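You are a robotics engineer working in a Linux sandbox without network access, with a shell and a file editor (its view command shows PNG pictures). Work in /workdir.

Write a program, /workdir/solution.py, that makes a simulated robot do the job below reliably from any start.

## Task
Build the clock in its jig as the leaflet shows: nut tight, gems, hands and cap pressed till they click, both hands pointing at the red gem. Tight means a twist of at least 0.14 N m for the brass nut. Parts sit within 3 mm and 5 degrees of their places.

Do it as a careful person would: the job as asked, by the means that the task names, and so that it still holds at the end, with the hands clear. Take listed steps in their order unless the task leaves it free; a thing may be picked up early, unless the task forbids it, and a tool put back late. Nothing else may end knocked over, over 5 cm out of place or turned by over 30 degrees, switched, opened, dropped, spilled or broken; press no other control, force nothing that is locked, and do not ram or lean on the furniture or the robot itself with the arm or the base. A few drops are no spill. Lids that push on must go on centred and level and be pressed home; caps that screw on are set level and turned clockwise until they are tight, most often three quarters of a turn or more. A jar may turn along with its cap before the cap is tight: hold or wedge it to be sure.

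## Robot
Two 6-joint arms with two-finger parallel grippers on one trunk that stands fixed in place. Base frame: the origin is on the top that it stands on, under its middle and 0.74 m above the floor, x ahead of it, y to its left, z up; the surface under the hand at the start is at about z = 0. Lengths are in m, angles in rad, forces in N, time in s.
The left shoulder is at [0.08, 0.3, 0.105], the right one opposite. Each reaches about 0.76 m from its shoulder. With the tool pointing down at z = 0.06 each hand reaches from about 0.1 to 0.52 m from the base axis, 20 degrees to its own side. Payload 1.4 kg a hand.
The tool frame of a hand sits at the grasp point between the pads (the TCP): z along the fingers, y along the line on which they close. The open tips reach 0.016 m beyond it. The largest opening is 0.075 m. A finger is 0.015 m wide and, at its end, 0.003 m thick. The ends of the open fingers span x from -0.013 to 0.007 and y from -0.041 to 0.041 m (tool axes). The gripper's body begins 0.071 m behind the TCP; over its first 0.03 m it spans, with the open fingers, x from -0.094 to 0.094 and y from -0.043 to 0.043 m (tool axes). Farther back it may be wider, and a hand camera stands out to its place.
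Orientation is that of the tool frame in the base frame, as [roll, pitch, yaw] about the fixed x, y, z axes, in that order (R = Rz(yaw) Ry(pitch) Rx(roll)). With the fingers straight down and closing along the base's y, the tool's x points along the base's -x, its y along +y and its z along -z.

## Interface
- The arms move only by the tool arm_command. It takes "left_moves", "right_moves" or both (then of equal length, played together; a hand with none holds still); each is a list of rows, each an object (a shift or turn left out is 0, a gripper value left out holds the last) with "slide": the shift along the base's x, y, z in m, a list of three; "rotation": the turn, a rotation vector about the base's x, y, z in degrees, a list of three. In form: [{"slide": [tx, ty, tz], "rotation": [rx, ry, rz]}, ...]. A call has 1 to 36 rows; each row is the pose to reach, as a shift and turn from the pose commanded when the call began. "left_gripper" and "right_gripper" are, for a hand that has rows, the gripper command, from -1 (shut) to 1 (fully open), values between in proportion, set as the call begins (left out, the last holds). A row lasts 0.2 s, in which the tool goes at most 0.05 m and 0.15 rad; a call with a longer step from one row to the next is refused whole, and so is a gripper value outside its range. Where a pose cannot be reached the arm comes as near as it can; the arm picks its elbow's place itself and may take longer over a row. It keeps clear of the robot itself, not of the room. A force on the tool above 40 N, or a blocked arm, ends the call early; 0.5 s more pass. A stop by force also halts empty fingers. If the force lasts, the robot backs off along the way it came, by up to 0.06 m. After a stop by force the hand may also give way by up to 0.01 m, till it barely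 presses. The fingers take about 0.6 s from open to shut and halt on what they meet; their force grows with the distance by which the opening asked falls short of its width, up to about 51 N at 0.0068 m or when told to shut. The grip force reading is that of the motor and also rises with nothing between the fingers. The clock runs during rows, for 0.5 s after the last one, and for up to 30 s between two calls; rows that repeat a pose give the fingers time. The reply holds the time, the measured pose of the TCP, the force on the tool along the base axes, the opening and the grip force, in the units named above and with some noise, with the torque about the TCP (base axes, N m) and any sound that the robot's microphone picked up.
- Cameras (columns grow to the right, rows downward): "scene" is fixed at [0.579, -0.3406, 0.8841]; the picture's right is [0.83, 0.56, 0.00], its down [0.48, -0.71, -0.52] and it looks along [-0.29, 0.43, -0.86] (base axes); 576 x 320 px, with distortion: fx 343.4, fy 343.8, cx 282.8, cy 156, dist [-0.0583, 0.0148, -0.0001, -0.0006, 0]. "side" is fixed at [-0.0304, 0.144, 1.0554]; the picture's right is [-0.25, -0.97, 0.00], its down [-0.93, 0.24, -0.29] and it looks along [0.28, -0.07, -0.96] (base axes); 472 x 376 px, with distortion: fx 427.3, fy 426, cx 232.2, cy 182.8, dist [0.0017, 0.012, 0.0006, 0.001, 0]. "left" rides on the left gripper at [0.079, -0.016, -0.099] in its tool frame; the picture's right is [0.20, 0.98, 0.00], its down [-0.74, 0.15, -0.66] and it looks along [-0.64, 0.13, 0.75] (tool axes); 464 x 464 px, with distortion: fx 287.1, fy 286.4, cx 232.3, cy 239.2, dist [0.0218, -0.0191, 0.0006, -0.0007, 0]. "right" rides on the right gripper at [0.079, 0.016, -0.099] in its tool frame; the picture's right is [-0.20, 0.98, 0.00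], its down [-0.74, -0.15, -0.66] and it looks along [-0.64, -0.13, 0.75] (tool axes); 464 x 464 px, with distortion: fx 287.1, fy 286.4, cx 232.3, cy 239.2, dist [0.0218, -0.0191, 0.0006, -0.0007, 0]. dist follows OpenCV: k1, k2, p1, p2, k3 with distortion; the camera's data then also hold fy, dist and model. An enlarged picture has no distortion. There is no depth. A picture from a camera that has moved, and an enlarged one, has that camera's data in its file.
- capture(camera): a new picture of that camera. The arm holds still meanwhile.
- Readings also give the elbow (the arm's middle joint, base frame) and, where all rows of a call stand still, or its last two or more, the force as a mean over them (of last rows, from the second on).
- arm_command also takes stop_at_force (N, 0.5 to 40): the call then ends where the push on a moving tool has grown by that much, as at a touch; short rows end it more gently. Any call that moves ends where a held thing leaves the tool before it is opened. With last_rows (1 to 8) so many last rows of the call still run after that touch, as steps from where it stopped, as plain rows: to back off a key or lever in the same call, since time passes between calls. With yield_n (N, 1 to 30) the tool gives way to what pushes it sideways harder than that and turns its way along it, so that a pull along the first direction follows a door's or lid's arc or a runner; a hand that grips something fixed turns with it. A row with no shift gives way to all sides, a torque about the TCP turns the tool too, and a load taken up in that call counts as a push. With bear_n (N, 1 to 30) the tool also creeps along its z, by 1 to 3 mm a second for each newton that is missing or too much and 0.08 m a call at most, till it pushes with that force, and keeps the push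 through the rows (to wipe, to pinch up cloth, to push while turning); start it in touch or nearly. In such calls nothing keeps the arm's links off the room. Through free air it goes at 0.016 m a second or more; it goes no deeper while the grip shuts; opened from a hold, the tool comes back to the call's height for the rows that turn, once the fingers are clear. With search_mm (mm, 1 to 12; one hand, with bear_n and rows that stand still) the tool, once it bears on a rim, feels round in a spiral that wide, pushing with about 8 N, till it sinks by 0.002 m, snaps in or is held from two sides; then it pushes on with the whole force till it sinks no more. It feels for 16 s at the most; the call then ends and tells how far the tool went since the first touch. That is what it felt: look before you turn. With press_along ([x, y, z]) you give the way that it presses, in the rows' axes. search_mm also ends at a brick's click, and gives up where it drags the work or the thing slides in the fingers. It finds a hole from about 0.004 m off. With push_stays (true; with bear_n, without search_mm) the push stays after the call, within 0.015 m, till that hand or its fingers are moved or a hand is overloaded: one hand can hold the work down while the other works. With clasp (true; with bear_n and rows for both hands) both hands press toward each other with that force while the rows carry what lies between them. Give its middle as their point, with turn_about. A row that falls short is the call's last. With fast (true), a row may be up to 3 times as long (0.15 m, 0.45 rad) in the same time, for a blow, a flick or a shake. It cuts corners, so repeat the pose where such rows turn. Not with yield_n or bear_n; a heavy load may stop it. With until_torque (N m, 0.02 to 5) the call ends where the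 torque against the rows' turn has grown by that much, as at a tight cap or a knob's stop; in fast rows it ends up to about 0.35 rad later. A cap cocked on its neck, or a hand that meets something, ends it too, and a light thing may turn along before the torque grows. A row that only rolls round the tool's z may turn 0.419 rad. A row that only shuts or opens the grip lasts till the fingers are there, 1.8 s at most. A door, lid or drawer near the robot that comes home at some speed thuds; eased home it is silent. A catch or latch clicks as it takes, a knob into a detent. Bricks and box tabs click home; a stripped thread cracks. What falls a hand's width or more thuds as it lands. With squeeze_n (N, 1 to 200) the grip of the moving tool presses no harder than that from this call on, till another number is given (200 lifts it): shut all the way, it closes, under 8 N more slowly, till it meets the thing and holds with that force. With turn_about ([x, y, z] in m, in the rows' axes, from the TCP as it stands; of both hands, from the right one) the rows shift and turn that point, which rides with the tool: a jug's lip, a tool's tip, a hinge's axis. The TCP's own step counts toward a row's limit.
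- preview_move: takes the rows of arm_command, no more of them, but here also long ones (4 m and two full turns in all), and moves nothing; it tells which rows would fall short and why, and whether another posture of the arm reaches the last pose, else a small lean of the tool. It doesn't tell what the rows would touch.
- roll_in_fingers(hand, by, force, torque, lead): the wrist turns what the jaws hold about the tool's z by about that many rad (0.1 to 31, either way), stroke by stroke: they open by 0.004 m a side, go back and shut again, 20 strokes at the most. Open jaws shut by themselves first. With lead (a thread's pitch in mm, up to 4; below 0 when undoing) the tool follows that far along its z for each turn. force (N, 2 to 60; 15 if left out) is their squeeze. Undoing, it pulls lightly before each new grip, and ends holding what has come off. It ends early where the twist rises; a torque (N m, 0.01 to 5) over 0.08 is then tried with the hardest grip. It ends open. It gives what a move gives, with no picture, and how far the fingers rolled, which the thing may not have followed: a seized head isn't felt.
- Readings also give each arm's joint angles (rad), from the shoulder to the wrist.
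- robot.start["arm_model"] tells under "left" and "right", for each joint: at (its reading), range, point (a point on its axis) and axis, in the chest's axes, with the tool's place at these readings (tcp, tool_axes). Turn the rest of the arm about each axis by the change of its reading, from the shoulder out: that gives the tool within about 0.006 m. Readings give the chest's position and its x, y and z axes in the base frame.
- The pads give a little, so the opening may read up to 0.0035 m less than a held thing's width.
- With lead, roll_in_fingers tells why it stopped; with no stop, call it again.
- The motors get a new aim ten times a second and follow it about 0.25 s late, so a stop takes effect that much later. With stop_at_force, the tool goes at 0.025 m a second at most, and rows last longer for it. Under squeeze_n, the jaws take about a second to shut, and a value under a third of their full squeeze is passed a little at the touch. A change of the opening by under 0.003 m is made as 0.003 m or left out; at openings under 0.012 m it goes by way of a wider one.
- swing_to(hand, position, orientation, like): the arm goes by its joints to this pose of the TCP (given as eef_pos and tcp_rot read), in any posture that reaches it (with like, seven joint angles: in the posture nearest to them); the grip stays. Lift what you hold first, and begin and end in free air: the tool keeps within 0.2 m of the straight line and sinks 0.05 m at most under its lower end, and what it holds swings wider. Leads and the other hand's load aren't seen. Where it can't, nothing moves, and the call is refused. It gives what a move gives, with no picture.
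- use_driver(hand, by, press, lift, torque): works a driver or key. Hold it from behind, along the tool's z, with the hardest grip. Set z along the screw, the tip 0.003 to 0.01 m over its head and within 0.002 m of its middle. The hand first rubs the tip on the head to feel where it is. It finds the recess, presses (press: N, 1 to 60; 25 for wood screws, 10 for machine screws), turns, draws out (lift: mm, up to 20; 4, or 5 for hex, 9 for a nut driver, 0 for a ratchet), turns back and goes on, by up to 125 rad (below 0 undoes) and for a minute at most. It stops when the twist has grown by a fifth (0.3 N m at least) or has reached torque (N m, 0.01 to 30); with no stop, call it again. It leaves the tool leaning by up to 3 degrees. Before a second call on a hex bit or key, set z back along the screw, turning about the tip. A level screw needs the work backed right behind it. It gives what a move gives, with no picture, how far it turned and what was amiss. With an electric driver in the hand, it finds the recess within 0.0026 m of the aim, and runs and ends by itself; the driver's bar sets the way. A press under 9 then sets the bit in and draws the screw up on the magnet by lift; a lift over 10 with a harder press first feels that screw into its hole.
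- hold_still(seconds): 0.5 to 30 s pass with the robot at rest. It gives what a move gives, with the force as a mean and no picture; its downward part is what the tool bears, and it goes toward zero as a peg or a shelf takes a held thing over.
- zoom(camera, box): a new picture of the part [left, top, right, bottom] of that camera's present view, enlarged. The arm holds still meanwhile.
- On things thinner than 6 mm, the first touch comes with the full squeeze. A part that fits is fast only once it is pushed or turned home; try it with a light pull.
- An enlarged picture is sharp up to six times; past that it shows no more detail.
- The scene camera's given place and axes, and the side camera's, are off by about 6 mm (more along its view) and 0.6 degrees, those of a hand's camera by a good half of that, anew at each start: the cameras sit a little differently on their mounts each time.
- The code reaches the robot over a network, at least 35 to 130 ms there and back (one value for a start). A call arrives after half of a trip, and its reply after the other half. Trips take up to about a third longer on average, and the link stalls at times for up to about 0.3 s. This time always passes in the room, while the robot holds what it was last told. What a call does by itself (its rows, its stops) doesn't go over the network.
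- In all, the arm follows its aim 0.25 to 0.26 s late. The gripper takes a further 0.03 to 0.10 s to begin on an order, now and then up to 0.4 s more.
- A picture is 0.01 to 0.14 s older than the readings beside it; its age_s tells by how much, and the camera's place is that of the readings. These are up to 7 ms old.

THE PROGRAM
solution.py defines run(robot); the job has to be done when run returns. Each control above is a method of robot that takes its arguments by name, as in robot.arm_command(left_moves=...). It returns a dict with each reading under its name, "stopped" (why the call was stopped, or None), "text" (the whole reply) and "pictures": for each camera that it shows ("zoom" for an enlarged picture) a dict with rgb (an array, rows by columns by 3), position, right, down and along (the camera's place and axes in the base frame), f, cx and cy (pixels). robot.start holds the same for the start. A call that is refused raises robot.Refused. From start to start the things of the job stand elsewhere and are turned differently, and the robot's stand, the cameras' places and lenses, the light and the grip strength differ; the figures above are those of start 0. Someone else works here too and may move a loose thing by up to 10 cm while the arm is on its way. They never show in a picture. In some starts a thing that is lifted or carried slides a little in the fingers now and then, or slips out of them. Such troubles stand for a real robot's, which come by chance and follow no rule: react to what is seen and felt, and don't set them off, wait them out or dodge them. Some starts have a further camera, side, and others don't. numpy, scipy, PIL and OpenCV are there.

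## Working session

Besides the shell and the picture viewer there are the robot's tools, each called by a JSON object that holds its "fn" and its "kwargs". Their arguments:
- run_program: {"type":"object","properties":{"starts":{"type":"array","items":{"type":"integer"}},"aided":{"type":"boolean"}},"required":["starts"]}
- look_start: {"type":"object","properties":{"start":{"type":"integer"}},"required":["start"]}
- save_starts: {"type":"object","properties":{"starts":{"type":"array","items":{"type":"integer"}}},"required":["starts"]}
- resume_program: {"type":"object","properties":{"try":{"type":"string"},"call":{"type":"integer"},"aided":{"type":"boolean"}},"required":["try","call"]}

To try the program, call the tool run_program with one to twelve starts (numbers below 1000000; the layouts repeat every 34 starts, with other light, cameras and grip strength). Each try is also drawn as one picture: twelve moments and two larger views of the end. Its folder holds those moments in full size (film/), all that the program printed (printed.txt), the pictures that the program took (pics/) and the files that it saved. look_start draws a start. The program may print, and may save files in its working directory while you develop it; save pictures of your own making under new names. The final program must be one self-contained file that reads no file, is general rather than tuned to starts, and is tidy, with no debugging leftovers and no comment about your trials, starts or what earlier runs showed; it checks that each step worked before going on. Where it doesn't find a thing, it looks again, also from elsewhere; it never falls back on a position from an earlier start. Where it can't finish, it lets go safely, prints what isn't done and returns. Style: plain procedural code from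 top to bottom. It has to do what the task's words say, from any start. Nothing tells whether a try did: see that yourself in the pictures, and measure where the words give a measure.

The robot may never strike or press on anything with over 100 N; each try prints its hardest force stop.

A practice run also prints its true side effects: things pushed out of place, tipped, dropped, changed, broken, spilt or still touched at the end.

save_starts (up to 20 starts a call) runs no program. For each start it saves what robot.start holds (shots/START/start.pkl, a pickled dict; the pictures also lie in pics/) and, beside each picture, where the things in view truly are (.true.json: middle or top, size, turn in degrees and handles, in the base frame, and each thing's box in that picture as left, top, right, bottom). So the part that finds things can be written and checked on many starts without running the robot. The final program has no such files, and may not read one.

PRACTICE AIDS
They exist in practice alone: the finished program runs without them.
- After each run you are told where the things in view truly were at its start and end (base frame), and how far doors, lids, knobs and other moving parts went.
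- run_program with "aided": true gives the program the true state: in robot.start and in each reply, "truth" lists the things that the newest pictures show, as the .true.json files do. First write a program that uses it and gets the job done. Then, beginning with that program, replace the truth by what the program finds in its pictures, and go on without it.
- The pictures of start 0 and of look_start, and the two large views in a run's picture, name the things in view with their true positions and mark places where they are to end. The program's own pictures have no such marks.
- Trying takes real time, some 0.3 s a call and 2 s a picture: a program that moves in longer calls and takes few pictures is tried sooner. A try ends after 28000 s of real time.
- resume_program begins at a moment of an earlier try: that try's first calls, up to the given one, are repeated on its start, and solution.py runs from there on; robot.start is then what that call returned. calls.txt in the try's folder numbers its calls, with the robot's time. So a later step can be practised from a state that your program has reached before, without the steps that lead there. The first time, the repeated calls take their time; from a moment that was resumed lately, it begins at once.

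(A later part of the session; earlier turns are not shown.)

```bash
cd /workdir; cat src/45_small* src/50_search*
```

```text
# ---------------------------------------------------------------- finding the small parts

GEMS = ("red gem", "blue gem", "green gem", "pink gem", "gem")  # the last is one whose colour does not show
TUMBLING = GEMS + ("cap",)
POINTED = ("movement", "hour hand", "minute hand")
# The tilts in degrees at which the parts may rest.
SMALL = {**dict.fromkeys(POINTED + ("rubber washer", "steel washer", "nut"), [0]), **dict.fromkeys(GEMS, [0, 31, 90, 118, 134, 180]),
         "cap": [0, 90, 125, 180]}
# The colours by which parts are first spotted, with the least and most square mm of it and the kinds that it may be.
SEEDS = {"label": (150, 1000, ["movement"]), "rubber": (200, 700, ["rubber washer"]), "steel": (100, 500, ["steel washer"]),
         "black": (150, 900, ["hour hand"]), "pale": (150, 900, ["minute hand"]), "purple": (12, 200, ["cap"]),
         **{kind.split()[0]: (12, 300, [kind]) for kind in GEMS[:4]}, "brass": (50, 700, ["nut", "cap", "gem"])}

false_sightings = []


def waist(kind):
    """The middle of the band by which the part is gripped, in its own frame."""
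    return UP * {"movement": 25, "rubber washer": 2, "steel washer": 1}.get(kind, 4) * MM


def centre(thing):
    return placed(thing.T, waist(thing.kind))


def floor_map():
    return height_map([thing for thing in things if thing.kind not in SMALL])


def waist_height(kind, rotation, floor, point):
    """How high the waist of the part is when it rests on the floor near the point."""
    in_hole = kind in GEMS and rotation[2, 2] > 0.97 and floor > BOARD_TOP + MM and any(
        np.linalg.norm((placed(tray.T, np.array(TRAY_HOLES) * MM) - point)[:, :2], axis=1).min() < 0.015 for tray in all_of("tray"))
    return floor + rotation[2] @ waist(kind) - (0 if in_hole else np.min(corners_of(kind) @ rotation[2]))


def by_waist(kind, rotation, point):
    return pose(rotation, point - rotation @ waist(kind))


def floors_behind(view, kind, point, floors):
    """The heights of the floors on which the part may rest if it lies on the line of sight to the point."""
    def under(point, reach=5 * MM):
        return height_at(floors, point + grid([reach, reach, 0], 5 * MM))

    if kind not in TUMBLING:
        return [np.median(under(point)) if kind == "movement" else under(point).max()]
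    met = [floor for floor in np.unique(under(point, 0.03))
           if abs(floor + 7 * MM - point[2]) < 0.026 and floor in under(on_plane(view, project(view, point), floor + 7 * MM))]
    return met or [np.median(under(point))]


def ways_to_rest(view, kind, point, floors, like=None):
    """The poses in which the part may lie on the line of sight to the point; for a clock hand, turned about like that pose."""
    turns = [turn(UP * yaw * DEG) @ turn([0, tilt * DEG, 0]) for tilt in SMALL[kind]
             for yaw in range(0, 360, 8 if kind in POINTED else 20 if tilt % 180 else 360)]
    if like is not None and "hand" in kind:
        turns = [R for R in turns if abs(wrap(yaw_of(R) - yaw_of(like))) < 20 * DEG]
    return [by_waist(kind, R, on_plane(view, project(view, point), waist_height(kind, R, floor, point))[0])
            for floor in floors_behind(view, kind, point, floors) for R in turns]


def overlay(view, kind, starts, reach):
    """Slides a drawing of each start over the picture. For each: the share of it that its colours fill, and the pose there."""
    middle, span = placed(starts[0], waist(kind)), np.linalg.norm(corners_of(kind) - waist(kind), axis=1).max()
    size = pixel_size(view, middle)
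    grain = max(min(span / 26, 1 * MM), reach / 60)
    zoom = size / grain
    half, slide = int(1.3 * span / size * zoom) + 4, int(reach / size * zoom) + 1
    offsets = np.arange(-half - slide, half + slide + 1) / zoom
    pixels = (project(view, middle) + np.stack(np.meshgrid(offsets, offsets), -1)).astype(np.float32)
    rgb = cv2.remap(cv2.GaussianBlur(view.rgb, (0, 0), 0.4 / min(zoom, 1)), pixels, None, cv2.INTER_LINEAR, borderMode=cv2.BORDER_REPLICATE)
    counts = cv2.remap(open_pixels(view), pixels, None, cv2.INTER_NEAREST)
    colours = sorted({piece.colour for piece in SHAPES[kind]} - {None})
    if counts.any():
        rgb[counts == 0] = np.median(rgb[counts > 0], axis=0)
    window = 2 * [int(0.022 / grain)]
    likes = [likeness(rgb, colour, window) for colour in colours]
    glare = np.clip(rgb.min(-1) - 2, -1, 0)
    if kind in TUMBLING:
        glare = 1.5 * likeness(rgb, "pale", window) * np.clip(4 * rgb.mean(-1) - 4.4, 0, 1) - 1
    votes = [np.clip(4 * (like - min(np.percentile(like * counts, 72 if reach and kind in TUMBLING else 50), 0.5)) - 1, glare, 1) * counts for like in likes]
    results = []
    for T in starts:
        drawing, anchor = np.zeros((2 * half + 1, 2 * half + 1), np.uint8), placed(T, waist(kind))
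        from_above = (view.eye - anchor) @ T[:3, 2] > 0
        for piece in SHAPES[kind] if from_above else [piece for piece in SHAPES[kind][::-1] if piece.planes is not None]:
            corners = ((project(view, placed(T, piece.points)) - project(view, anchor)) * zoom * 0.97 + half) * 16
            cv2.fillConvexPoly(drawing, cv2.convexHull(corners.astype(np.int32)), (colours + [None]).index(piece.colour) + 1, cv2.LINE_8, 4)
        total = 0
        for i, vote in enumerate(votes):
            region = (drawing == i + 1).astype(np.float32)
            ring = cv2.dilate(region, np.ones((5, 5), np.uint8)) - region
            total = total + cv2.matchTemplate(vote, region, cv2.TM_CCORR) - cv2.matchTemplate(np.maximum(vote, 0), ring, cv2.TM_CCORR)
        best = np.array(np.unravel_index(total.argmax(), total.shape)[::-1])
        results.append((total.max(), np.sum((drawing > 0) & (drawing <= len(colours))), shifted(T, view.T[:3, :2] @ (best - slide) * size / zoom)))
    area = np.mean([area for _, area, _ in results])
    return sorted(((total / area, T) for total, _, T in results), key=lambda entry: -entry[0])


def trace(view, kind, starts, reach):
    """Slides the outline of a clock hand over the picture's sharp edges, turning it a little. Gives what overlay gives."""
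    turned = [T @ level((0, 0, 0), a * DEG) for T in starts for a in (-2.7, 0, 2.7)]
    return match(view, SHAPES[kind], turned, grid([reach, reach, 0], 0.8 * MM), 0.8 * MM, 100, contrast)


def grounded(view, found, floors):
    """The found pose, slid along the line of sight onto the likeliest floor."""
    point, R = centre(found), found.T[:3, :3]
    doubt = 2 * MM + 10 * pixel_size(view, point)
    options = []
    for floor in np.unique(height_at(floors, point + grid([0.024, 0.024, 0], 3 * MM))):
        moved = on_plane(view, project(view, point), waist_height(found.kind, R, floor, point))[0]
        over = np.any(height_at(floors, moved + grid([3 * MM, 3 * MM, 0], 3 * MM)) == floor)
        options.append((((moved[2] - point[2]) / doubt) ** 2 + 12 * (not over) - min(floor, 0.05) / (6 * MM), moved))
    return by_waist(found.kind, R, min(options, key=lambda option: option[0])[1])


def fit_small(view, kind, T, slack, reach, axes=np.eye(3), expected=None, size_doubt=0.01, plain=False):
    """Fits the part about its waist; plain: to edges of any colour. The score tells how well its colours fill its outline."""
    offset = pose(None, waist(kind))
    shape = [Record(colour=None if plain else piece.colour, points=piece.points - waist(kind),
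                    planes=None if piece.planes is None else piece.planes @ offset) for piece in SHAPES[kind]]
    found = fit([view], shape, T @ offset, slack, reach, axes, 200, None if expected is None else expected @ offset, size_doubt)
    found.T, found.kind = found.T @ inverse(offset), kind
    found.score = overlay(view, kind, [found.T], 0)[0][0]
    return found


def kind_by_dome(view, T):
    """The kind of the gem at T by the colour of its dome, or "gem" where that is in doubt."""
    dome = np.concatenate([circle(r * MM, z * MM) for r, z in ((7.1, 9.6), (6.2, 11.4), (4.6, 13), (2, 13.4))])
    points = placed(T, dome[~blocked(placed(inverse(T), view.eye), dome, SHAPES["gem"], -0.05 * MM)])
    points = points[in_sight(view, points)]
    rgb = sample(view, project(view, points)[None]) if len(points) else np.ones((1, 1, 3))
    rgb = rgb[likeness(rgb, "jewel") > 0.6]
    if len(rgb) < max(5, 0.3 * len(points)):
        return "gem"
    red, green, blue = np.median(rgb / rgb.max(1, keepdims=True), axis=0)
    if red < max(green, blue):
        return "green gem" if green > blue else "blue gem"
    paleness, doubt = 2 * blue - green - 0.54, 0.11 * np.sin(min(tilt_of(T), np.pi / 2))
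    if paleness > doubt or any(thing.fixed for thing in all_of("red gem")):
        return "pink gem"
    return "red gem" if paleness < -doubt else "gem"


def locate(view, kind, starts, reach, floors):
    """The best fit of a resting part that lies within reach of one of these poses, or None. sunk: how far under its floor it seems."""
    sharp = pixel_size(view, starts[0][:3, 3]) < 0.35 * MM
    shiny = sharp and kind in TUMBLING
    ranked = trace(view, kind, starts, reach) if sharp and "hand" in kind else overlay(view, kind, starts, reach)
    if ranked[0][0] < (-0.5 if shiny else 0.12):
        return None
    tilt = 4 * DEG if sharp and kind not in POINTED else 0.5 * DEG
    tries = [(T, tilt, 0.0) for _, T in ranked[:3 if sharp else 1]]
    if shiny:
        ranked = overlay(view, kind, ways_to_rest(view, kind, placed(ranked[0][1], waist(kind)), floors), 6 * MM)
        by_tilt = {round(tilt_of(T), 2): T for score, T in ranked[::-1] if score > ranked[0][0] - 0.5}
        tries = [(T, 0.4 * DEG, 0.0) for T in [ranked[1][1], *by_tilt.values()]] + [(ranked[0][1], 6 * DEG, 0.15)]
    fits = [(fit_small(view, kind, T, [free, free, 10 * DEG] + [4 * MM if sharp else 1 * MM] * 3, (2.2 if kind in POINTED else 1.5) * MM,
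                       size_doubt=0.005, plain=shiny), handicap) for T, free, handicap in tries]
    found = max(fits, key=lambda entry: entry[0].quality + 0.6 * entry[0].score - entry[1])[0]
    resting = grounded(view, found, floors)
    slack = [0.4 * DEG if shiny else 0.3 * tilt] * 2 + [10 * DEG, 8 * MM, 8 * MM, (2.5 if sharp else 1) * MM]
    found = fit_small(view, kind, found.T if sharp else resting, slack, 1.2 * MM, expected=resting, size_doubt=0.01 if sharp else 0.025, plain=shiny)
    found.sunk = (resting - found.T)[2] @ [*waist(kind), 1]
    if shiny and abs(found.sunk) > 5 * MM:
        found.T, found.sunk, found.quality = resting, 0.0, found.quality - 0.15
    if kind in GEMS:
        found.kind = kind_by_dome(view, found.T)
    if shiny:
        least, fill = 0.68 if centre(found)[2] > BASE_TOP and found.kind not in GEMS[:4] else 0.5, 0.0
    else:
        least, fill = 0.25 if kind in GEMS[:4] + ("cap",) else 0.55 if "hand" in kind and not sharp else 0.45, 0.15
    return found if found.quality > least and found.score > fill and share_in_sight(view, SHAPES[kind], found.T) > (0.5 if sharp else 0.7) else None


def examine(view, thing, reach, floors):
    """The part that a close view shows within reach of the thing, or None. Gems and the cap may have been taken for each other."""
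    kinds = [thing.kind] if thing.kind not in TUMBLING else ["gem"] if all_of("cap") and thing.kind != "cap" else ["gem", "cap"]
    fits = [locate(view, kind, ways_to_rest(view, kind, centre(thing), floors, thing.T), reach, floors) for kind in kinds]
    return max((found for found in fits if found and found.quality > 0.4), key=lambda found: found.quality + 0.5 * found.score, default=None)


def noted_near(view, point, radius):
    """Whether a part is already noted close to the line of sight to the point."""
    ray = unit(point - view.eye)
    return any(np.linalg.norm(np.cross(placed(thing.T, piece.points.mean(0)) - view.eye, ray)) < radius
               for thing in things if thing.kind in SMALL for piece in SHAPES[thing.kind])


def find_small(views, fallen=()):
    """Notes the parts that the views show, going by the clearest sightings first. Only the fallen kinds are sought on the clock."""
    def wanted(kinds):
        return [kind for kind in kinds if kind in GEMS or not all_of(kind)]

    floors = floor_map()
    seeds = [(colour == "brass", pixel_size(view, seed) / unit(view.eye - seed)[2], view, kinds, seed) for view in views
             for colour, (least, most, kinds) in SEEDS.items() if wanted(kinds)
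             for seed in patches(view, colour, 0.016, least, most) if pixel_size(view, seed) < 1.15 * MM]
    for only_brass, _, view, kinds, seed in sorted(seeds, key=lambda entry: entry[:2]):
        highest = 0.05 if set(kinds) & set(fallen) else 0.02
        by_leaflet = only_brass and seed[0] > the("base").T[0, 3] + 0.16
        if by_leaflet or height_at(floors, seed) > highest or noted_near(view, seed, 11 * MM):
            continue
        fits = [locate(view, kind, ways_to_rest(view, kind, seed, floors), 0.036 if kind in POINTED else 0.007, floors) for kind in wanted(kinds)]
        found = max(filter(None, fits), key=lambda found: found.quality + found.score, default=None)
        if not found or found.T[2, 3] > highest + 0.015 or noted_near(view, centre(found), 9 * MM):
            continue
        mistaken = sum(np.linalg.norm(centre(found) - place) < 0.012 for place in false_sightings) > 1
        if not mistaken and (found.quality > 0.38 or found.T[2, 3] < 0.035):
            note("gem" if only_brass and found.kind == "cap" else found.kind, shifted(found.T, found.sunk * UP))


# ---------------------------------------------------------------- looking round

surveyed = []
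fallen = set()


def look_from_above(hand, point, aside=0.0):
    """A view of the point, or None where the arm doesn't get to one."""
    T = viewpoint(hand, point, room_around(things), aside=aside)
    if T is None:
        return None
    park(partner(hand))
    try:
        travel(hand, T)
    except Trouble as trouble:
        print(f"looking round: {trouble}")
        log("TROUBLE", "looking", trouble)
        rise(hand, 0.03)
        return None
    return take(hand)


def search(kinds, near, seen=(), within=1.0, spacing=0.31):
    """Looks over the table, nearest to a point first, till one more thing of these kinds is noted."""
    spots = [0.28, the("base").T[1, 3], 0] + grid([0.24, 0.44, 0], 0.04)
    spots[:, 2] = height_at(floor_map(), spots)
    spots = spots[(spots[:, 2] < 0.05) & (np.linalg.norm((spots - near)[:, :2], axis=1) < within)]
    views, known = list(seen), len(loose(*kinds))
    while len(loose(*kinds)) == known:
        for view in views:
            sight = spots - view.eye
            spots = spots[~(in_sight(view, spots, 8 * MM) & (np.linalg.norm(sight, axis=1) < spacing) & (unit(sight) @ view.T[:3, 2] > 0.8))]
        if not len(spots):
            return False
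        spots = spots[np.argsort(np.linalg.norm((spots - near)[:, :2], axis=1))]
        spot, spots = spots[0], spots[1:]
        hand = min(HANDS, key=lambda hand: abs(np.linalg.norm(spot - ARM_BASE[hand]) - 0.25))
        views = list(filter(None, [look_from_above(hand, spot)]))
        for kind in set(kinds) & set(LARGE):
            find_large(views, kind, LEVEL)
        find_small(views, set(kinds) & fallen)
        log("search", kinds, spot / MM, len(views), [(thing.kind, where(thing.T)) for thing in loose(*kinds)])
    return True


def survey():
    """Calibrates both arms and their cameras, and notes where everything lies."""
    for hand in HANDS:
        mount_given[hand] = inverse(read_pose[hand]) @ camera_pose(robot.start["pictures"][hand])
        first = view_of(hand, robot.start["pictures"][hand])
        lenses[hand] = Record(K=first.K, dist=first.dist, size=np.array(first.rgb.shape[1::-1]))
        follow(hand, [shifted(tool(hand), [-0.03, 0, 0.15 - tool(hand)[2, 3]])], gap=FULL_GAP)
    views = []
    for hand, bearings in (("right", (-10, 30, 70)), ("left", (-70, -30, 10, 50))):
        for bearing in np.array(bearings) * DEG:
            travel(hand, pose(hand_turn(bearing, 3 * DEG), placed(level(ARM_BASE[hand], bearing), [0.21, 0, 0.175])))
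            views.append(take(hand))
        own = views[-len(bearings):]
        learn_colour_cast(own)
        find_fingers([refreshed(view) for view in own])
        if hand == "right":
            park(hand)
    for kind in ("base", "tray", "dial"):
        find_large([refreshed(view) for view in views], kind, ROUGH)
    base = the("base").T[:3, 3]
    dial = the("dial").T[:3, 3] if all_of("dial") else base + [0.04, 0.27, 0.03]
    tray = the("tray").T[:3, 3] + TRAY_TOP * UP if all_of("tray") else base + [-0.04, -0.23, 0]
    board = base + [0.12, -0.24, BOARD_TOP]
    for hand, point, aside in (("left", dial, 50), ("left", dial, -40), ("left", base + BASE_TOP * UP, 50), ("left", base + BASE_TOP * UP, -50),
                               ("left", tray, 0), ("left", board, 0), ("right", base + BASE_TOP * UP, 0), ("right", tray, -50),
                               ("right", tray, 50), ("right", board, 0), ("right", board + [-0.09, -0.13, 0], 0)):
        views += filter(None, [look_from_above(hand, point, aside * DEG)])
    take_bearings(views, (0.03, 6 * MM))
    for kind, near in (("dial", dial), ("tray", tray), ("board", board)):
        if not all_of(kind):
            find_large(views[7:], kind, LEVEL)
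    take_bearings(views, (3 * MM,))
    for kind, near in (("dial", dial), ("tray", tray), ("board", board)):
        if not all_of(kind):
            search([kind], near)
    the("base").fixed = True
    find_small(views)
    log("survey", [(thing.kind, where(thing.T)) for thing in things])
    surveyed.extend(views)
```

```bash
cd /workdir; cat src/60_plan* src/70_handle*
```

```text
# ---------------------------------------------------------------- choosing grasps

# Width between the pads, and how high over the part's underside the finger tips end, in mm; the squeeze in N.
GRIPS = {"movement": (8, 19, 200), "rubber washer": (24, -2.5, 7), "steel washer": (22, -2.5, 20), "nut": (22, 1, 200),
         "hour hand": (14, 2.4, 200), "minute hand": (14, 2.4, 200), "cap": (13, 2.2, 200), **dict.fromkeys(GEMS, (16, 2.3, 200))}
HOVER = 0.022
BLADE_IN_SIGHT = {"left": 5, "right": -5}  # degrees from straight ahead at which the camera sees a blade between the fingers

failed_picks = []


def width_of(kind):
    return GRIPS[kind][0] * MM


def open_gap(kind, spare=9):
    return width_of(kind) + (spare + 5 * (kind == "movement")) * MM


def grasp(kind, azimuth, lean, higher):
    """A pose of the tool in the part's frame."""
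    R = hand_turn(azimuth, lean)
    across, depth = 0.0, 3.5 * MM
    if abs(lean) < 38 * DEG:
        across = np.clip(8 * np.sin(lean), -3, 3) * MM
        depth = (waist(kind)[2] - GRIPS[kind][1] * MM - (6.25 * MM - abs(across)) * abs(np.sin(lean))) / np.cos(lean)
    return pose(R, waist(kind) - R @ [0.25 * MM + across, 0, 0.016 - depth + higher])


def strain(hand, T, rise, margin, care=7):
    """How awkward it is to hold T and to rise from it; infinite where the joints have less than margin left.

    care: how much it counts that the arm gets unsteady when it is stretched.
    """
    (q, low), (_, high) = joints_for(hand, T), joints_for(hand, shifted(T, rise * UP))
    room = min(low, high)
    stretched, cramped = np.linalg.norm((T[:3, 3] - ARM_BASE[hand])[:2]) - 0.44, 0.2 - np.linalg.norm(from_foot(T))
    return np.inf if room < margin else 2 * max(0.3 - room, 0) + 0.06 * abs(q[5]) + 0.15 * abs(q[4]) + care * max(stretched, 0) + 12 * max(cramped, 0)


def ways_to_pick(thing, room, rough):
    """Yields the grasps that can be reached, the easiest first. Rough ones take a tilted part as if it stood upright."""
    kind, T = thing.kind, thing.T
    if kind not in POINTED:
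        T = pose(turn(UP * np.arctan2(T[1, 2], T[0, 2])) @ turn([0, tilt_of(T), 0]), T[:3, 3])
    frame = by_waist(kind, np.eye(3), centre(thing) - 3 * MM * UP) if rough else T
    ways = []
    for azimuth in (-15, -5, 5, 15, 165, 180, 195) if "hand" in kind else range(0, 360, 15):
        for lean in range(-180, 180, 5):
            R = frame[:3, :3] @ hand_turn(azimuth * DEG, lean * DEG)
            if R[2, 2] < -np.cos(41 * DEG) and abs(R[2, 1]) < 0.2:
                G = frame @ grasp(kind, azimuth * DEG, lean * DEG, 0)
                for hand in HANDS:
                    cost = strain(hand, G, HOVER, 0.06) + abs(lean) * DEG + 0.3 * tilt_of(-R) + 3 * abs(R[2, 1])
                    if "hand" in kind:
                        cost += abs(lean) * DEG + 1.5 * abs(np.sin((azimuth + BLADE_IN_SIGHT[hand]) * DEG))
                    if np.linalg.norm((tool(hand) - G)[:3, 3]) < 0.05:
                        cost += 0.4 * np.linalg.norm(difference(tool(hand), G)[:3]) - 0.4
                    cost += 0.5 * sum(pick.hand == hand and np.linalg.norm(difference(pick.T, G) * [1, 1, 1, 20, 20, 20]) < 0.5 for pick in failed_picks)
                    ways += [(cost + 0.4 * higher + 0.04 * (15 - spare), hand, azimuth, lean, higher, spare)
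                             for higher in (0, 1, 2, 3)[:3 + ("washer" in kind)] for spare in (15, 9, 6) if cost < np.inf]
    for cost, hand, azimuth, lean, higher, spare in sorted(ways):
        G, gap = frame @ grasp(kind, azimuth * DEG, lean * DEG, higher * MM), open_gap(kind, spare + 2 * rough)
        if fits(room, G, gap):
            yield Record(cost=cost, hand=hand, T=G, gap=gap, inside=inverse(G) @ T, lean=lean * DEG, rough=rough, higher=higher,
                         key=(hand, lean, azimuth * (rough or kind in POINTED)))


def way_to_set(hand, kind, inside, step, room, margin):
    """The easiest pose of the tool that puts the held part in one of the step's free seats, or None."""
    ways = []
    for seat in step.seats:
        for spin in [0] if kind in POINTED else range(0, 360, 10):
            spun = seat @ level((0, 0, 0), spin * DEG)
            T = step.host.T @ spun @ inverse(inside)
            ways.append(Record(cost=strain(hand, T, step.entry + 0.012, margin, 10 if kind in GEMS else 20), seat=seat, spun=spun, T=T))
    for way in sorted(ways, key=lambda way: way.cost):
        if way.cost < np.inf and fits(room, shifted(way.T, (step.drop + 4 * MM) * UP), open_gap(kind)):
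            return way
    return None


def free_spots(thing):
    """Free places that both arms reach, each with a cost. Gems and the cap go between the holes of the tray if they can."""
    def ranked(spots, margin):
        spots = spots[height_at(height_map(all_but(thing), margin), spots) < spots[:, 2] + MM]
        left, right = (np.linalg.norm(spots - ARM_BASE[hand], axis=1) for hand in HANDS)
        crowded = height_at(height_map(all_but(thing), 0.024), spots) > spots[:, 2] + MM
        chosen = []
        for spot in spots[np.argsort(np.maximum(left, right - 0.04) + np.maximum(0.18 - spots[:, 0], 0) + 0.04 * crowded)]:
            if len(chosen) < 6 and all(np.linalg.norm(spot - rest) > 0.035 for rest in chosen):
                chosen.append(spot)
        return [(0.05 * ((rank - thing.laid) % len(chosen)), spot) for rank, spot in enumerate(chosen)]

    on_table = ranked([0.29, 0.0, 0] + grid([0.15, 0.3, 0], 0.01), 0.04)
    if thing.kind not in TUMBLING or not all_of("tray"):
        return on_table
    on_tray = ranked(placed(the("tray").T, [(x * MM, y * MM, TRAY_TOP) for x in (-20, 20) for y in (-40, 0, 40)]), 0.012)
    return on_tray + [(cost + 6, spot) for cost, spot in on_table[:2]]


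def way_to_lay(hand, kind, inside, spots, room, margin):
    """A pose of the tool that lays the held part down in a way in which it rests, as upright as can be and handy for the left arm."""
    ways = []
    for lean in np.arange(-45, 46, 1.5) * DEG:
        leaned = hand_turn(0, lean) @ inside[:3, :3]
        tilt = tilt_of(leaned)
        unrest = np.abs(tilt - np.array(SMALL["red gem" if kind in GEMS else kind]) * DEG).min()
        for cost, spot in spots if unrest < (4 if kind in GEMS else 30) * DEG else ():
            for heading in bearing_of(hand, spot) + np.arange(-105, 106, 15) * DEG:
                R = turn(UP * heading) @ leaned
                ahead = yaw_of(R) if kind in POINTED else np.arctan2(-R[1, 2], -R[0, 2])
                unhandy = abs(wrap(ahead - bearing_of("left", spot))) * (0.6 if kind in POINTED else 0.3 * np.sin(tilt))
                ways.append((cost + 2 * tilt + 4 * unrest + 0.3 * abs(lean) + unhandy, spot, R))
    best = None
    for cost, spot, R in sorted(ways, key=lambda way: way[0]):
        if best and cost > best.cost:
            break
        T = by_waist(kind, R, spot * [1, 1, 0] + UP * waist_height(kind, R, spot[2], spot)) @ inverse(inside)
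        cost += strain(hand, T, HOVER, margin)
        if cost < (best.cost if best else np.inf) and height_at(room.fine, placed(T @ inside, corners_of(kind))).max() < spot[2] + MM:
            if fits(room, shifted(T, (3 if "washer" in kind else 1) * MM * UP), open_gap(kind)):
                best = Record(cost=cost, T=T)
    return best


def plan(thing, step, rough=False):
    """A grasp that takes the part straight to a seat, else one that lays it down handier, else None."""
    room = room_around(all_but(thing))
    picks, best, endings, asked = [], None, {}, {}

    def allowed(pick):
        way = (pick.hand, *pick.T[:3, :3].round(2).flat)
        if way not in asked:
            asked[way] = is_allowed(pick.hand, pick.T)
        return asked[way]

    for pick in ways_to_pick(thing, room, rough):
        if best and pick.cost > best.total:
            break
        picks.append(pick)
        if abs(pick.lean) < 33 * DEG and thing.kind != "gem" and not rough:
            if pick.key not in endings:
                endings[pick.key] = way_to_set(pick.hand, thing.kind, pick.inside, step, room, 0.08)
            pick.total, pick.direct = pick.cost + (endings[pick.key].cost if endings[pick.key] else np.inf), True
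            if pick.total < (best.total if best else np.inf) and allowed(pick):
                best = pick
    if best and best.total < 1.6:
        return best
    spots, tried = free_spots(thing), set()
    for pick in picks:
        if pick.key not in tried and len(tried) < 8 and allowed(pick):
            tried.add(pick.key)
            laying = way_to_lay(pick.hand, thing.kind, pick.inside, spots, room, 0.06)
            total = 1.0 + rough + 2 * ("washer" in thing.kind) + 0.5 * (pick.cost + laying.cost) if laying else np.inf
            if total < (best.total if best else np.inf):
                best = Record(**{**vars(pick), "total": total, "direct": False})
    return plan(thing, step, True) if best is None and thing.kind in TUMBLING and not rough else best


# ---------------------------------------------------------------- picking up and laying down

STILL = [np.zeros(6)]
holding = {hand: None for hand in HANDS}
depth_error = {}  # for each hand that has been gauged: how far from its true place the camera sees a gripped part, in the tool frame


def gap_of(hand):
    return reading[hand + "_finger_gap"]


def set_gap(hand, gap, squeeze=200):
    return command(hand, STILL * 3, gap=gap, squeeze_n=squeeze)


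def press(hand, force, search=None, rows=10):
    """Bears down, with a search after feeling round for a way in."""
    options = {"search_mm": search} if search else {}
    command(hand, STILL * (4 if search else rows), bear_n=force, press_along=[0, 0, -1], **options)


def span_of(kind):
    """The middle of the part in its own frame, and how far it reaches from there."""
    corners = corners_of(kind)
    middle = (corners.min(0) + corners.max(0)) / 2
    return middle, np.linalg.norm(corners - middle, axis=1).max()


def inspect(hand, thing):
    """Takes a close look at a resting part. Returns whether it is there."""
    (middle, span), floors = span_of(thing.kind), floor_map()
    for reach in (0.013, 0.026):
        view = close_up(hand, placed(thing.T, middle), span + reach + 0.003)
        found = examine(view, thing, reach, floors)
        twins = [twin for twin in all_but(thing) if found and twin.kind in TUMBLING and np.linalg.norm(centre(twin) - centre(found)) < 0.011]
        if found and not any(twin.fixed for twin in twins):
            log("inspect", hand, found.kind, found.T, "q", found.quality, "s", found.score, "moved", (centre(found) - centre(thing)) / MM, "sunk", found.sunk / MM)
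            if not (found.kind == "gem" and thing.kind in GEMS and tilt_of(found.T) > 45 * DEG):
                thing.kind = found.kind
            trim[hand] += found.sunk
            thing.T = shifted(found.T, found.sunk * UP)
            for twin in twins:
                forget(twin)
            return True
        log("inspect failed", thing.kind, found and (found.quality, found.score))
    return False


def look_alikes(kind):
    return [kind, "gem"] if kind in TUMBLING else [kind]


def look_for(thing, within):
    """Looks round the place where a part has gone from."""
    forget(thing)
    search(look_alikes(thing.kind), centre(thing), within=within)


def look_afresh(thing):
    """Forgets a part and its loose neighbours, and notes them anew from nearby."""
    for rest in loose(*SMALL):
        if np.linalg.norm(centre(rest) - centre(thing)) < 0.05:
            forget(rest)
    look_for(thing, 0.08)


def look_for_fallen(thing):
    fallen.update(look_alikes(thing.kind))
    look_for(thing, 0.15)


def reach_for(hand, T):
    miss = difference(T, tool(hand))
    if np.linalg.norm(miss[3:]) > 0.015 or np.linalg.norm(miss[:3]) > 12 * DEG:
        park(partner(hand))
        travel(hand, T, holding[hand])
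    settle(hand, T, 4 * MM, 4 * MM)


def shut_on(hand, kind, doubt):
    """Shuts gently, so that a part that is met badly doesn't shoot off, and then with the part's squeeze. Returns whether it is gripped."""
    hardest = GRIPS[kind][2]
    for squeeze in sorted({7, hardest}):
        set_gap(hand, 0.0, squeeze)
        log("gap", kind, squeeze, gap_of(hand) / MM)
        if not (-3.8 if squeeze == hardest else -2.4) * MM - doubt / 3 < gap_of(hand) - width_of(kind) < 1.5 * MM + doubt:
            return False
    return True


def come_down(hand, T):
    """Takes the fingers down round a part. Tips that meet the floor when they are nearly there rest on it lightly."""
    settle(hand, shifted(T, 0.012 * UP), 2 * MM, 5 * MM)
    try:
        return settle(hand, T, 1.6 * MM, 0.9 * MM)
    except Trouble:
        if np.linalg.norm((tool(hand) - T)[:3, 3]) > 4 * MM:
            raise
    press(hand, 1)
    return True


def pick_up(thing, pick, step):
    """Grips and lifts the part. Returns how it is held, or None where it isn't as it was thought to be."""
    kind = thing.kind
    for _ in range(4):
        hand = pick.hand
        log("plan", kind, thing.T, hand, pick.T, "lean", pick.lean / DEG, "direct", pick.direct, "rough", pick.rough, pick.total, "gap", pick.gap / MM)
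        if opening[hand] != pick.gap:
            set_gap(hand, pick.gap)
        reach_for(hand, shifted(pick.T, HOVER * UP))
        if not inspect(hand, thing):
            false_sightings.append(centre(thing))
            look_for(thing, 0.12)
            return None
        if kind in TUMBLING and centre(thing)[2] < TRAY_TOP:
            find_small([take(hand)])
            log("things", len(things))
        pick = plan(thing, step)
        if thing.kind != kind or pick is None:
            return None
        miss = difference(shifted(pick.T, HOVER * UP), tool(hand))
        if pick.hand == hand and np.linalg.norm(miss[3:]) < 9 * MM and np.linalg.norm(miss[:3]) < 12 * DEG:
            break
    else:
        return None
    if opening[hand] != pick.gap:
        set_gap(hand, pick.gap)
    arrived = come_down(hand, pick.T)
    if arrived and pick.higher == 3:
        press(hand, 2)
    inside = inverse(tool(hand)) @ thing.T
    log("arrived", arrived, dm(difference(pick.T, tool(hand))))
    if not (arrived and shut_on(hand, kind, 2.5 * MM * pick.rough)):
        set_gap(hand, pick.gap)
        rise(hand, HOVER)
        return None
    squared = turn_onto(inside[:3, 2], inside[:3, 2] * [1, pick.rough, 1]) @ inside[:3, :3]
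    holding[hand] = Record(hand=hand, thing=thing, direct=pick.direct, slid=False, inside=by_waist(kind, squared, placed(inside, waist(kind)) * [1, 0, 1]))
    rise(hand, HOVER)
    check_grip(holding[hand])
    return holding[hand]


def still_held(held):
    """The movement may also hang by the thinner parts of its shaft."""
    return gap_of(held.hand) > (0.5 * MM if held.thing.kind == "movement" else width_of(held.thing.kind) - 4.5 * MM)


def check_grip(held):
    """Looks how the part sits in the fingers now."""
    hand, kind = held.hand, held.thing.kind
    if not still_held(held):
        raise Trouble(f"the {kind} slipped out of the fingers")
    if kind == "movement" and gap_of(hand) < 5.5 * MM and not held.slid:
        held.inside, held.direct, held.slid = held.inside @ pose(None, -0.02 * UP), False, True
        raise Trouble("the movement has slid down in the fingers")
    middle, span = span_of(kind)
    view = close_up(hand, placed(tool(hand) @ held.inside, middle), span + 0.008)
    error = depth_error.get(hand, np.zeros(3))
    expected = view.tool @ by_waist(kind, held.inside[:3, :3], (placed(held.inside, waist(kind)) + error) * [1, 0, 1])
    slack = [1 * DEG, 3 * DEG, 5 * DEG if kind in POINTED else 1 * DEG, 1.5 * MM, 0.15 * MM, 2 * MM]
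    found = fit_small(view, kind, expected, slack, 1.2 * MM, view.tool[:3, :3])
    if found.quality < 0.5 or np.linalg.norm(centre(found) - placed(expected, waist(kind))) > 1.5 * MM:
        starts = [by_waist(kind, turn(view.tool[:3, 1] * tip * DEG) @ expected[:3, :3], placed(expected, waist(kind)) + view.tool[:3, :3] @ [x * MM, 0, z * MM])
                  for tip, x, z in ((0, -2.5, 0), (0, 2.5, 0), (0, 0, 2.5), (0, 0, -2.5), (-10, 0, 0), (10, 0, 0), (-22, 0, 0), (22, 0, 0))]
        starts += [T for _, T in overlay(view, kind, [expected] + starts[4:], 6 * MM)[:2]]
        others = [fit_small(view, kind, T, slack, 1.5 * MM, view.tool[:3, :3], expected) for T in starts]
        found = max([found] + others, key=lambda found: found.quality + 0.2 * found.score - 12 * np.linalg.norm(centre(found) - placed(expected, waist(kind))))
    log("in hand", kind, "q", found.quality, "s", found.score, dm(difference(inverse(view.tool) @ found.T, held.inside)), placed(inverse(view.tool) @ found.T, waist(kind)) / MM)
    if found.quality > 0.35:
        held.inside = shifted(inverse(view.tool) @ found.T, -error)
    held.thing.T = view.tool @ held.inside


def let_go(held, height=HOVER):
    held.thing.T = tool(held.hand) @ held.inside
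    holding[held.hand] = None
    set_gap(held.hand, open_gap(held.thing.kind))
    rise(held.hand, height)


def lay_down(held):
    """Sets the part down on a free spot, gently."""
    hand, thing = held.hand, held.thing
    room = room_around(all_but(thing))
    way = way_to_lay(hand, thing.kind, held.inside, free_spots(thing), room, 0.02)
    if way is None:
        raise Trouble(f"there is no room to lay the {thing.kind} down")
    log("lay", way.T, way.T @ held.inside)
    thing.laid += 1
    reach_for(hand, shifted(way.T, HOVER * UP))
    check_grip(held)
    settle(hand, shifted(way.T, 6 * MM * UP), 2.5 * MM, 2 * MM)
    press(hand, 2)
    log("laid", dm(difference(tool(hand), way.T)), tool(hand) @ held.inside, reading[hand + "_contact_force"])
    let_go(held)
    if not inspect(hand, thing):
        look_for(thing, 0.12)


def find_another(kinds):
    """Searches the table. Where that shows nothing, the part may have been taken for something else, so it starts afresh."""
    near = the("base").T[:3, 3] + [-0.12, -0.05, 0]
    if search(kinds, near, surveyed if "movement" in kinds else ()):
        return
    false_sightings.clear()
    fallen.update(kinds)
    things[:] = [thing for thing in things if thing.fixed or thing.kind not in SMALL]
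    if not search(kinds, near, spacing=0.26):
        raise Trouble(f"no {kinds[0]} was found")


def fetch(kind, step):
    """Finds a part of this kind and takes it so that it can go straight to a seat, laying it over if need be."""
    kinds = look_alikes(kind)
    for _ in range(10):
        if not loose(*kinds):
            find_another(kinds)
        plans = [(pick, thing) for thing in loose(*kinds) if (pick := plan(thing, step))]
        if not plans:
            false_sightings.append(centre(loose(*kinds)[0]))
            look_afresh(loose(*kinds)[0])
            continue
        pick, thing = min(plans, key=lambda entry: entry[0].total + 5 * (entry[1].kind != kind))
        try:
            held = pick_up(thing, pick, step)
        finally:
            if not any(holding.values()):
                failed_picks.append(pick)
        if held and held.direct:
            return held
        if held:
            lay_down(held)
    raise Trouble(f"the {kind} could not be gripped")


def recover(keep):
    """After a mishap: lifts the hands, lays down what they hold unless it is to be kept, and looks for what fell."""
    for hand in HANDS:
        held = holding[hand]
        if held and not still_held(held):
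            holding[hand], held.thing.T = None, tool(hand) @ held.inside
            set_gap(hand, open_gap(held.thing.kind))
        if tool(hand)[2, 3] < 0.11:
            rise(hand, 0.03)
        if held and not holding[hand]:
            look_for_fallen(held.thing)
        elif held and not (keep and held.direct):
            lay_down(held)
```

```bash
cd /workdir; cat src/72_install*
```

```text
# ---------------------------------------------------------------- setting parts in

PUSH, SEARCH, TRIES, OVER_PIN = 28, 6, 6, 0.083
# Ever wider ways over a seat on which a part is rubbed to find its hole, in mm ahead and to the left.
STROKES = ([], [(3.5, 0), (-3.5, 0)], [(3.5, 2), (-3.5, 2), (-3.5, -2), (3.5, -2)])
# The gap between the finger tips for pressing on a part, and the height of its top, in mm.
TOPS = {"rubber washer": (13, 4), "steel washer": (13, 2), "hour hand": (6, 8), "minute hand": (6, 8), "cap": (0, 12), **dict.fromkeys(GEMS, (0, 13.2))}

flaws = []


def move_jig(change):
    for thing in things:
        if thing.fixed:
            thing.T = change @ thing.T


def check_host(hand, host, least=0.2):
    """Takes the place of the base or the dial anew, as this hand's camera sees it from where it is."""
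    view, shape = take(hand), SHAPES[host.kind]
    slack = [0.7 * DEG, 0.7 * DEG, 2 * DEG, 4 * MM, 4 * MM, 2.5 * MM]
    found = fit([view], shape, host.T, slack, 4 * MM)
    if found.quality < 0.5 or np.linalg.norm((found.T - host.T)[:3, 3]) > 3 * MM:
        starts = match(view, shape, [shifted(host.T, z * MM * UP) for z in (-4, 0, 4)], grid([0.014, 0.014, 0], 2 * MM), 2 * MM)
        found = max([found] + [fit([view], shape, T, slack, 2.5 * MM, expected=host.T) for _, T in starts[:2]], key=lambda found: found.quality)
    log("host", host.kind, "q", found.quality, dm(difference(found.T, host.T)))
    if found.quality < least:
        raise Trouble(f"the {hand} camera does not show the {host.kind}")
    if host.fixed:
        move_jig(found.T @ inverse(host.T))
    host.T = found.T


def seat_of(step, height=0.0):
    return step.host.T @ step.spun @ pose(None, UP * height)


def offset_from_seat(held, step):
    return placed(inverse(seat_of(step)), (tool(held.hand) @ held.inside)[:3, 3])


def line_up(held, step):
    """Brings the part right over its seat, looking at both before each move."""
    for _ in range(4):
        check_host(held.hand, step.host)
        check_grip(held)
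        if held.thing.kind not in POINTED:
            step.spun = step.spun @ level((0, 0, 0), yaw_of(inverse(seat_of(step)) @ held.thing.T))
        off, askew = offset_from_seat(held, step), np.linalg.norm(difference(held.thing.T, seat_of(step))[:3])
        log("off", off / MM, askew / DEG)
        lined_up = np.hypot(*off[:2]) < 3.5 * MM and askew < 3 * DEG
        settle(held.hand, seat_of(step, step.entry + (3 if lined_up else 8) * MM) @ inverse(held.inside), (0.9 if lined_up else 1.8) * MM, 2 * MM)
        log("settled", offset_from_seat(held, step) / MM)
        if lined_up:
            return
    raise Trouble(f"the {held.thing.kind} could not be lined up")


def gauge_depth(held, step):
    """Stands the gem's stem on the dial beside its hole. The height at which it then shows tells how the camera misjudges distance."""
    hand = held.hand
    inward = -7 * MM * unit((seat_of(step) - step.host.T)[:3, 3] * [1, 1, 0])
    settle(hand, shifted(seat_of(step, step.entry + 4 * MM), inward) @ inverse(held.inside), 1.5 * MM, 2 * MM)
    press(hand, 3)
    check_host(hand, step.host)
    check_grip(held)
    sight = unit(placed(held.inside, waist(held.thing.kind)) - mount(hand)[:3, 3])
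    too_high = np.clip(offset_from_seat(held, step)[2] - step.entry, -3 * MM, 3 * MM)
    log("gauge", hand, offset_from_seat(held, step) / MM, reading[hand + "_contact_force"])
    change = sight * too_high / (tool(hand)[2, :3] @ sight)
    depth_error[hand] = depth_error.get(hand, 0) + change
    held.inside = shifted(held.inside, -change)
    rise(hand, 5 * MM)


def sink_to(held, step, height, force):
    """Lets the part down till it bears, feeling for the way if it does so too high."""
    for search in (None, None, SEARCH, None):
        press(held.hand, force, search)
        log("sunk to", offset_from_seat(held, step) / MM, reading[held.hand + "_contact_force"])
        if not still_held(held):
            break
        if offset_from_seat(held, step)[2] < height + 3.5 * MM:
            return
    raise Trouble(f"the {held.thing.kind} does not go down to its seat")


def clicked():
    return any("snap" in sound or "click" in sound for sound in sounds)


def lower_movement(held, step):
    sink_to(held, step, 0.0, 6)


def thread_on(held, step, height):
    """Lowers a ring over the shaft to this height, and looks that it hasn't caught on the way."""
    follow(held.hand, [seat_of(step, height) @ inverse(held.inside)], 0.004)
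    check_grip(held)
    log("ring at", offset_from_seat(held, step) / MM, tilt_of(held.thing.T) / DEG)
    if np.hypot(*offset_from_seat(held, step)[:2]) > 4.5 * MM or tilt_of(held.thing.T) > 15 * DEG:
        raise Trouble(f"the {held.thing.kind} does not go over the shaft")


def lower_washer(held, step):
    """From the top of the thread the washer slides down by itself."""
    thread_on(held, step, step.drop)


def lower_nut(held, step):
    thread_on(held, step, 0.014)
    sink_to(held, step, step.drop, 3)


def rub(held, step, stroke):
    """Slides the part along the stroke and to the middle of its seat, under a light push."""
    ahead = unit(-tool(held.hand)[:3, 0] * [1, 1, 0])
    off = (tool(held.hand) @ held.inside - seat_of(step))[:3, 3] * [1, 1, 0]
    if np.linalg.norm(off) > 7 * MM or not still_held(held):
        raise Trouble(f"the {held.thing.kind} has skidded off its seat")
    way = [np.eye(4)]
    for x, y in stroke + [(0, 0)] * 3:
        way += between(way[-1], pose(None, (x * ahead + y * np.cross(UP, ahead)) * MM - off), 1.2 * MM, 1)
    command(held.hand, [difference(T, way[0]) for T in way[1:]], bear_n=5, press_along=[0, 0, -1])
    log("rubbed to", offset_from_seat(held, step) / MM, reading[held.hand + "_contact_force"])


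def press_in(held, step):
    """Presses the part till it clicks, rubbing it over its seat while it doesn't. One that is in without a click is left there."""
    hand, entered = held.hand, max(step.entry - 3.5 * MM, 7.5 * MM)
    press(hand, 5)
    log("touched at", offset_from_seat(held, step) / MM, reading[hand + "_contact_force"])
    for stroke in STROKES:
        if stroke or np.hypot(*offset_from_seat(held, step)[:2]) > 0.9 * MM:
            rub(held, step, stroke)
        if not clicked() and offset_from_seat(held, step)[2] < entered:
            press(hand, PUSH)
            log("pressed to", offset_from_seat(held, step) / MM, reading[hand + "_contact_force"])
            press(hand, 1, rows=5)
            log("relaxed to", offset_from_seat(held, step) / MM, reading[hand + "_contact_force"])
        if clicked():
            return
    check_host(hand, step.host)
    check_grip(held)
    log("no click at", offset_from_seat(held, step) / MM)
    on_pin = step.entry > 0.01 and offset_from_seat(held, step)[2] < entered
    if np.linalg.norm(offset_from_seat(held, step) / ([3 * MM, 3 * MM, 1] if on_pin else [1.7 * MM, 1.7 * MM, 5 * MM])) > 1:
        rise(hand, 5 * MM)
        if not clicked():
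            raise Trouble(f"the {held.thing.kind} does not find its way in")
        press(hand, 1)


def press_on_top(held, step, force):
    """Pushes the part down with the finger tips, which straddle the shaft where that stands out."""
    hand, (gap, top) = held.hand, TOPS[held.thing.kind]
    R = tool(hand)[:3, :3]
    lowest = [np.clip(-60 * R[2, 0], -5, 5) * MM, 0, 0.016]
    set_gap(hand, gap * MM)
    for height, allowed in ((0.018, 2 * MM), (0.008, 0.8 * MM)):
        settle(hand, pose(R, seat_of(step, top * MM + height)[:3, 3] - R @ lowest), allowed, 2 * MM)
    press(hand, force)
    log("pressed on top", placed(inverse(seat_of(step)), placed(tool(hand), lowest)) / MM, reading[hand + "_contact_force"])
    press(hand, 1, rows=5)
    rise(hand, 0.03)
    set_gap(hand, open_gap(held.thing.kind))


def lie_on_seat(held, step):
    """Looks how the part lies, in the frame of its seat. None where it isn't about on the seat."""
    hand, kind = held.hand, held.thing.kind
    check_host(hand, step.host)
    view = close_up(hand, seat_of(step)[:3, 3], span_of(kind)[1] + 0.02)
    starts = [seat_of(step, height) for height in (0, 4 * MM)]
    if "hand" in kind:
        turned = [seat_of(step, height * MM) @ level((0, 0, 0), yaw * DEG) for height in (0, 4, 8) for yaw in range(0, 360, 8)]
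        starts += [T for _, T in trace(view, kind, turned, 1.6 * MM)[:4]]
    found = max((fit_small(view, kind, T, [5 * DEG] * 3 + [2 * MM, 2 * MM, 3 * MM], 2 * MM) for T in starts), key=lambda found: found.quality)
    lies = inverse(seat_of(step)) @ found.T
    log("lies", kind, lies, found.quality, found.score)
    return lies if found.quality > 0.45 and np.hypot(*lies[:2, 3]) < 4 * MM else None


def lies_home(held, step):
    lies = lie_on_seat(held, step)
    return lies is not None and abs(lies[2, 3]) < 5.5 * MM and tilt_of(lies) < 9 * DEG


def movement_is_in(held, step):
    """Looks from where the hand is, and in doubt from higher up on either side."""
    return lies_home(held, step) or any(look_from_above(held.hand, seat_of(step)[:3, 3], aside * DEG) and lies_home(held, step) for aside in (40, -40))


def washer_is_down(held, step):
    if lies_home(held, step):
        return True
    press_on_top(held, step, 3)
    return lies_home(held, step)


def nut_is_on(held, step):
    """Feels for the nut on the thread."""
    hand = held.hand
    settle(hand, seat_of(step, step.drop) @ inverse(held.inside), 2 * MM, 2 * MM)
    set_gap(hand, 0.0, 10)
    there = still_held(held)
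    set_gap(hand, open_gap("nut"))
    rise(hand, 0.035)
    return there


def has_clicked(held, step):
    for _ in range(2):
        if not clicked() and lies_home(held, step):
            press_on_top(held, step, PUSH)
    log("placed", lies_home(held, step))
    return clicked()


def turn_on_shaft(held, step, lies):
    """Pinches the hub of a clock hand above its blade and turns it toward its place."""
    hand, R = held.hand, held.inside[:3, :3].T
    grip = pose(R, [0, 0, max(lies[2, 3], 0) + 4.2 * MM] - R @ [0, 0, 0.016])
    first, last = (seat_of(step) @ level((0, 0, 0), np.clip(share * yaw_of(lies), -0.5, 0.5)) @ grip for share in (0.5, -0.5))
    set_gap(hand, open_gap(held.thing.kind))
    settle(hand, shifted(first, 0.012 * UP), 1.5 * MM, 3 * MM)
    settle(hand, first, 1 * MM, 0.9 * MM)
    set_gap(hand, 0.0, 15)
    follow(hand, [last])
    set_gap(hand, open_gap(held.thing.kind))
    rise(hand, 0.03)


def points_at_twelve(held, step):
    """Turns a clock hand that has not clicked yet to the red gem and presses it. After the click it no longer turns."""
    for tries in range(5):
        set_gap(held.hand, 0.05)
        lies = lie_on_seat(held, step)
        if clicked() and lies is not None and abs(yaw_of(lies)) > 5 * DEG:
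            flaws.append(f"aiming the {held.thing.kind} at the red gem")
        if clicked() or lies is None:
            break
        if abs(yaw_of(lies)) > (2.5 + 0.5 * tries) * DEG:
            turn_on_shaft(held, step, lies)
        else:
            press_on_top(held, step, PUSH)
    return clicked()


def set_in(held, step, missed):
    """Takes the part to its seat, lets go and checks it. One that slips out over the seat may have dropped into it."""
    hand, thing = held.hand, held.thing
    way = way_to_set(hand, thing.kind, held.inside, step, room_around(all_but(thing)), 0.01)
    if way is None:
        held.direct = False
        raise Trouble(f"the {thing.kind} cannot reach its seat as it is held")
    step.spun = way.spun
    sounds.clear()
    reach_for(hand, shifted(way.T, (step.entry + 0.010) * UP))
    try:
        line_up(held, step)
        if thing.kind in GEMS and (hand not in depth_error or missed):
            gauge_depth(held, step)
            line_up(held, step)
        step.lower(held, step)
    except Trouble as trouble:
        log("TROUBLE in set_in", trouble, still_held(held))
        if still_held(held) and not clicked():
            raise
    let_go(held, max(OVER_PIN - placed(tool(hand), 0.016 * UP)[2], 0.0))
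    thing.T = step.host.T @ way.seat
    if not step.is_home(held, step):
        look_for_fallen(thing)
        raise Trouble(f"the {thing.kind} is not home")
    thing.T, thing.fixed = step.host.T @ way.seat, True


def install(kind, step):
    """Sets a part of this kind in a free seat of the step, and tries again where that fails."""
    for attempt in range(TRIES):
        try:
            if attempt:
                recover(keep=attempt % 2 == 1)
            return set_in(holding["left"] or holding["right"] or fetch(kind, step), step, attempt > 1)
        except Trouble as trouble:
            print(f"{kind}: {trouble}")
            log("TROUBLE", kind, trouble)
    raise Trouble(f"the {kind} could not be set in")
```

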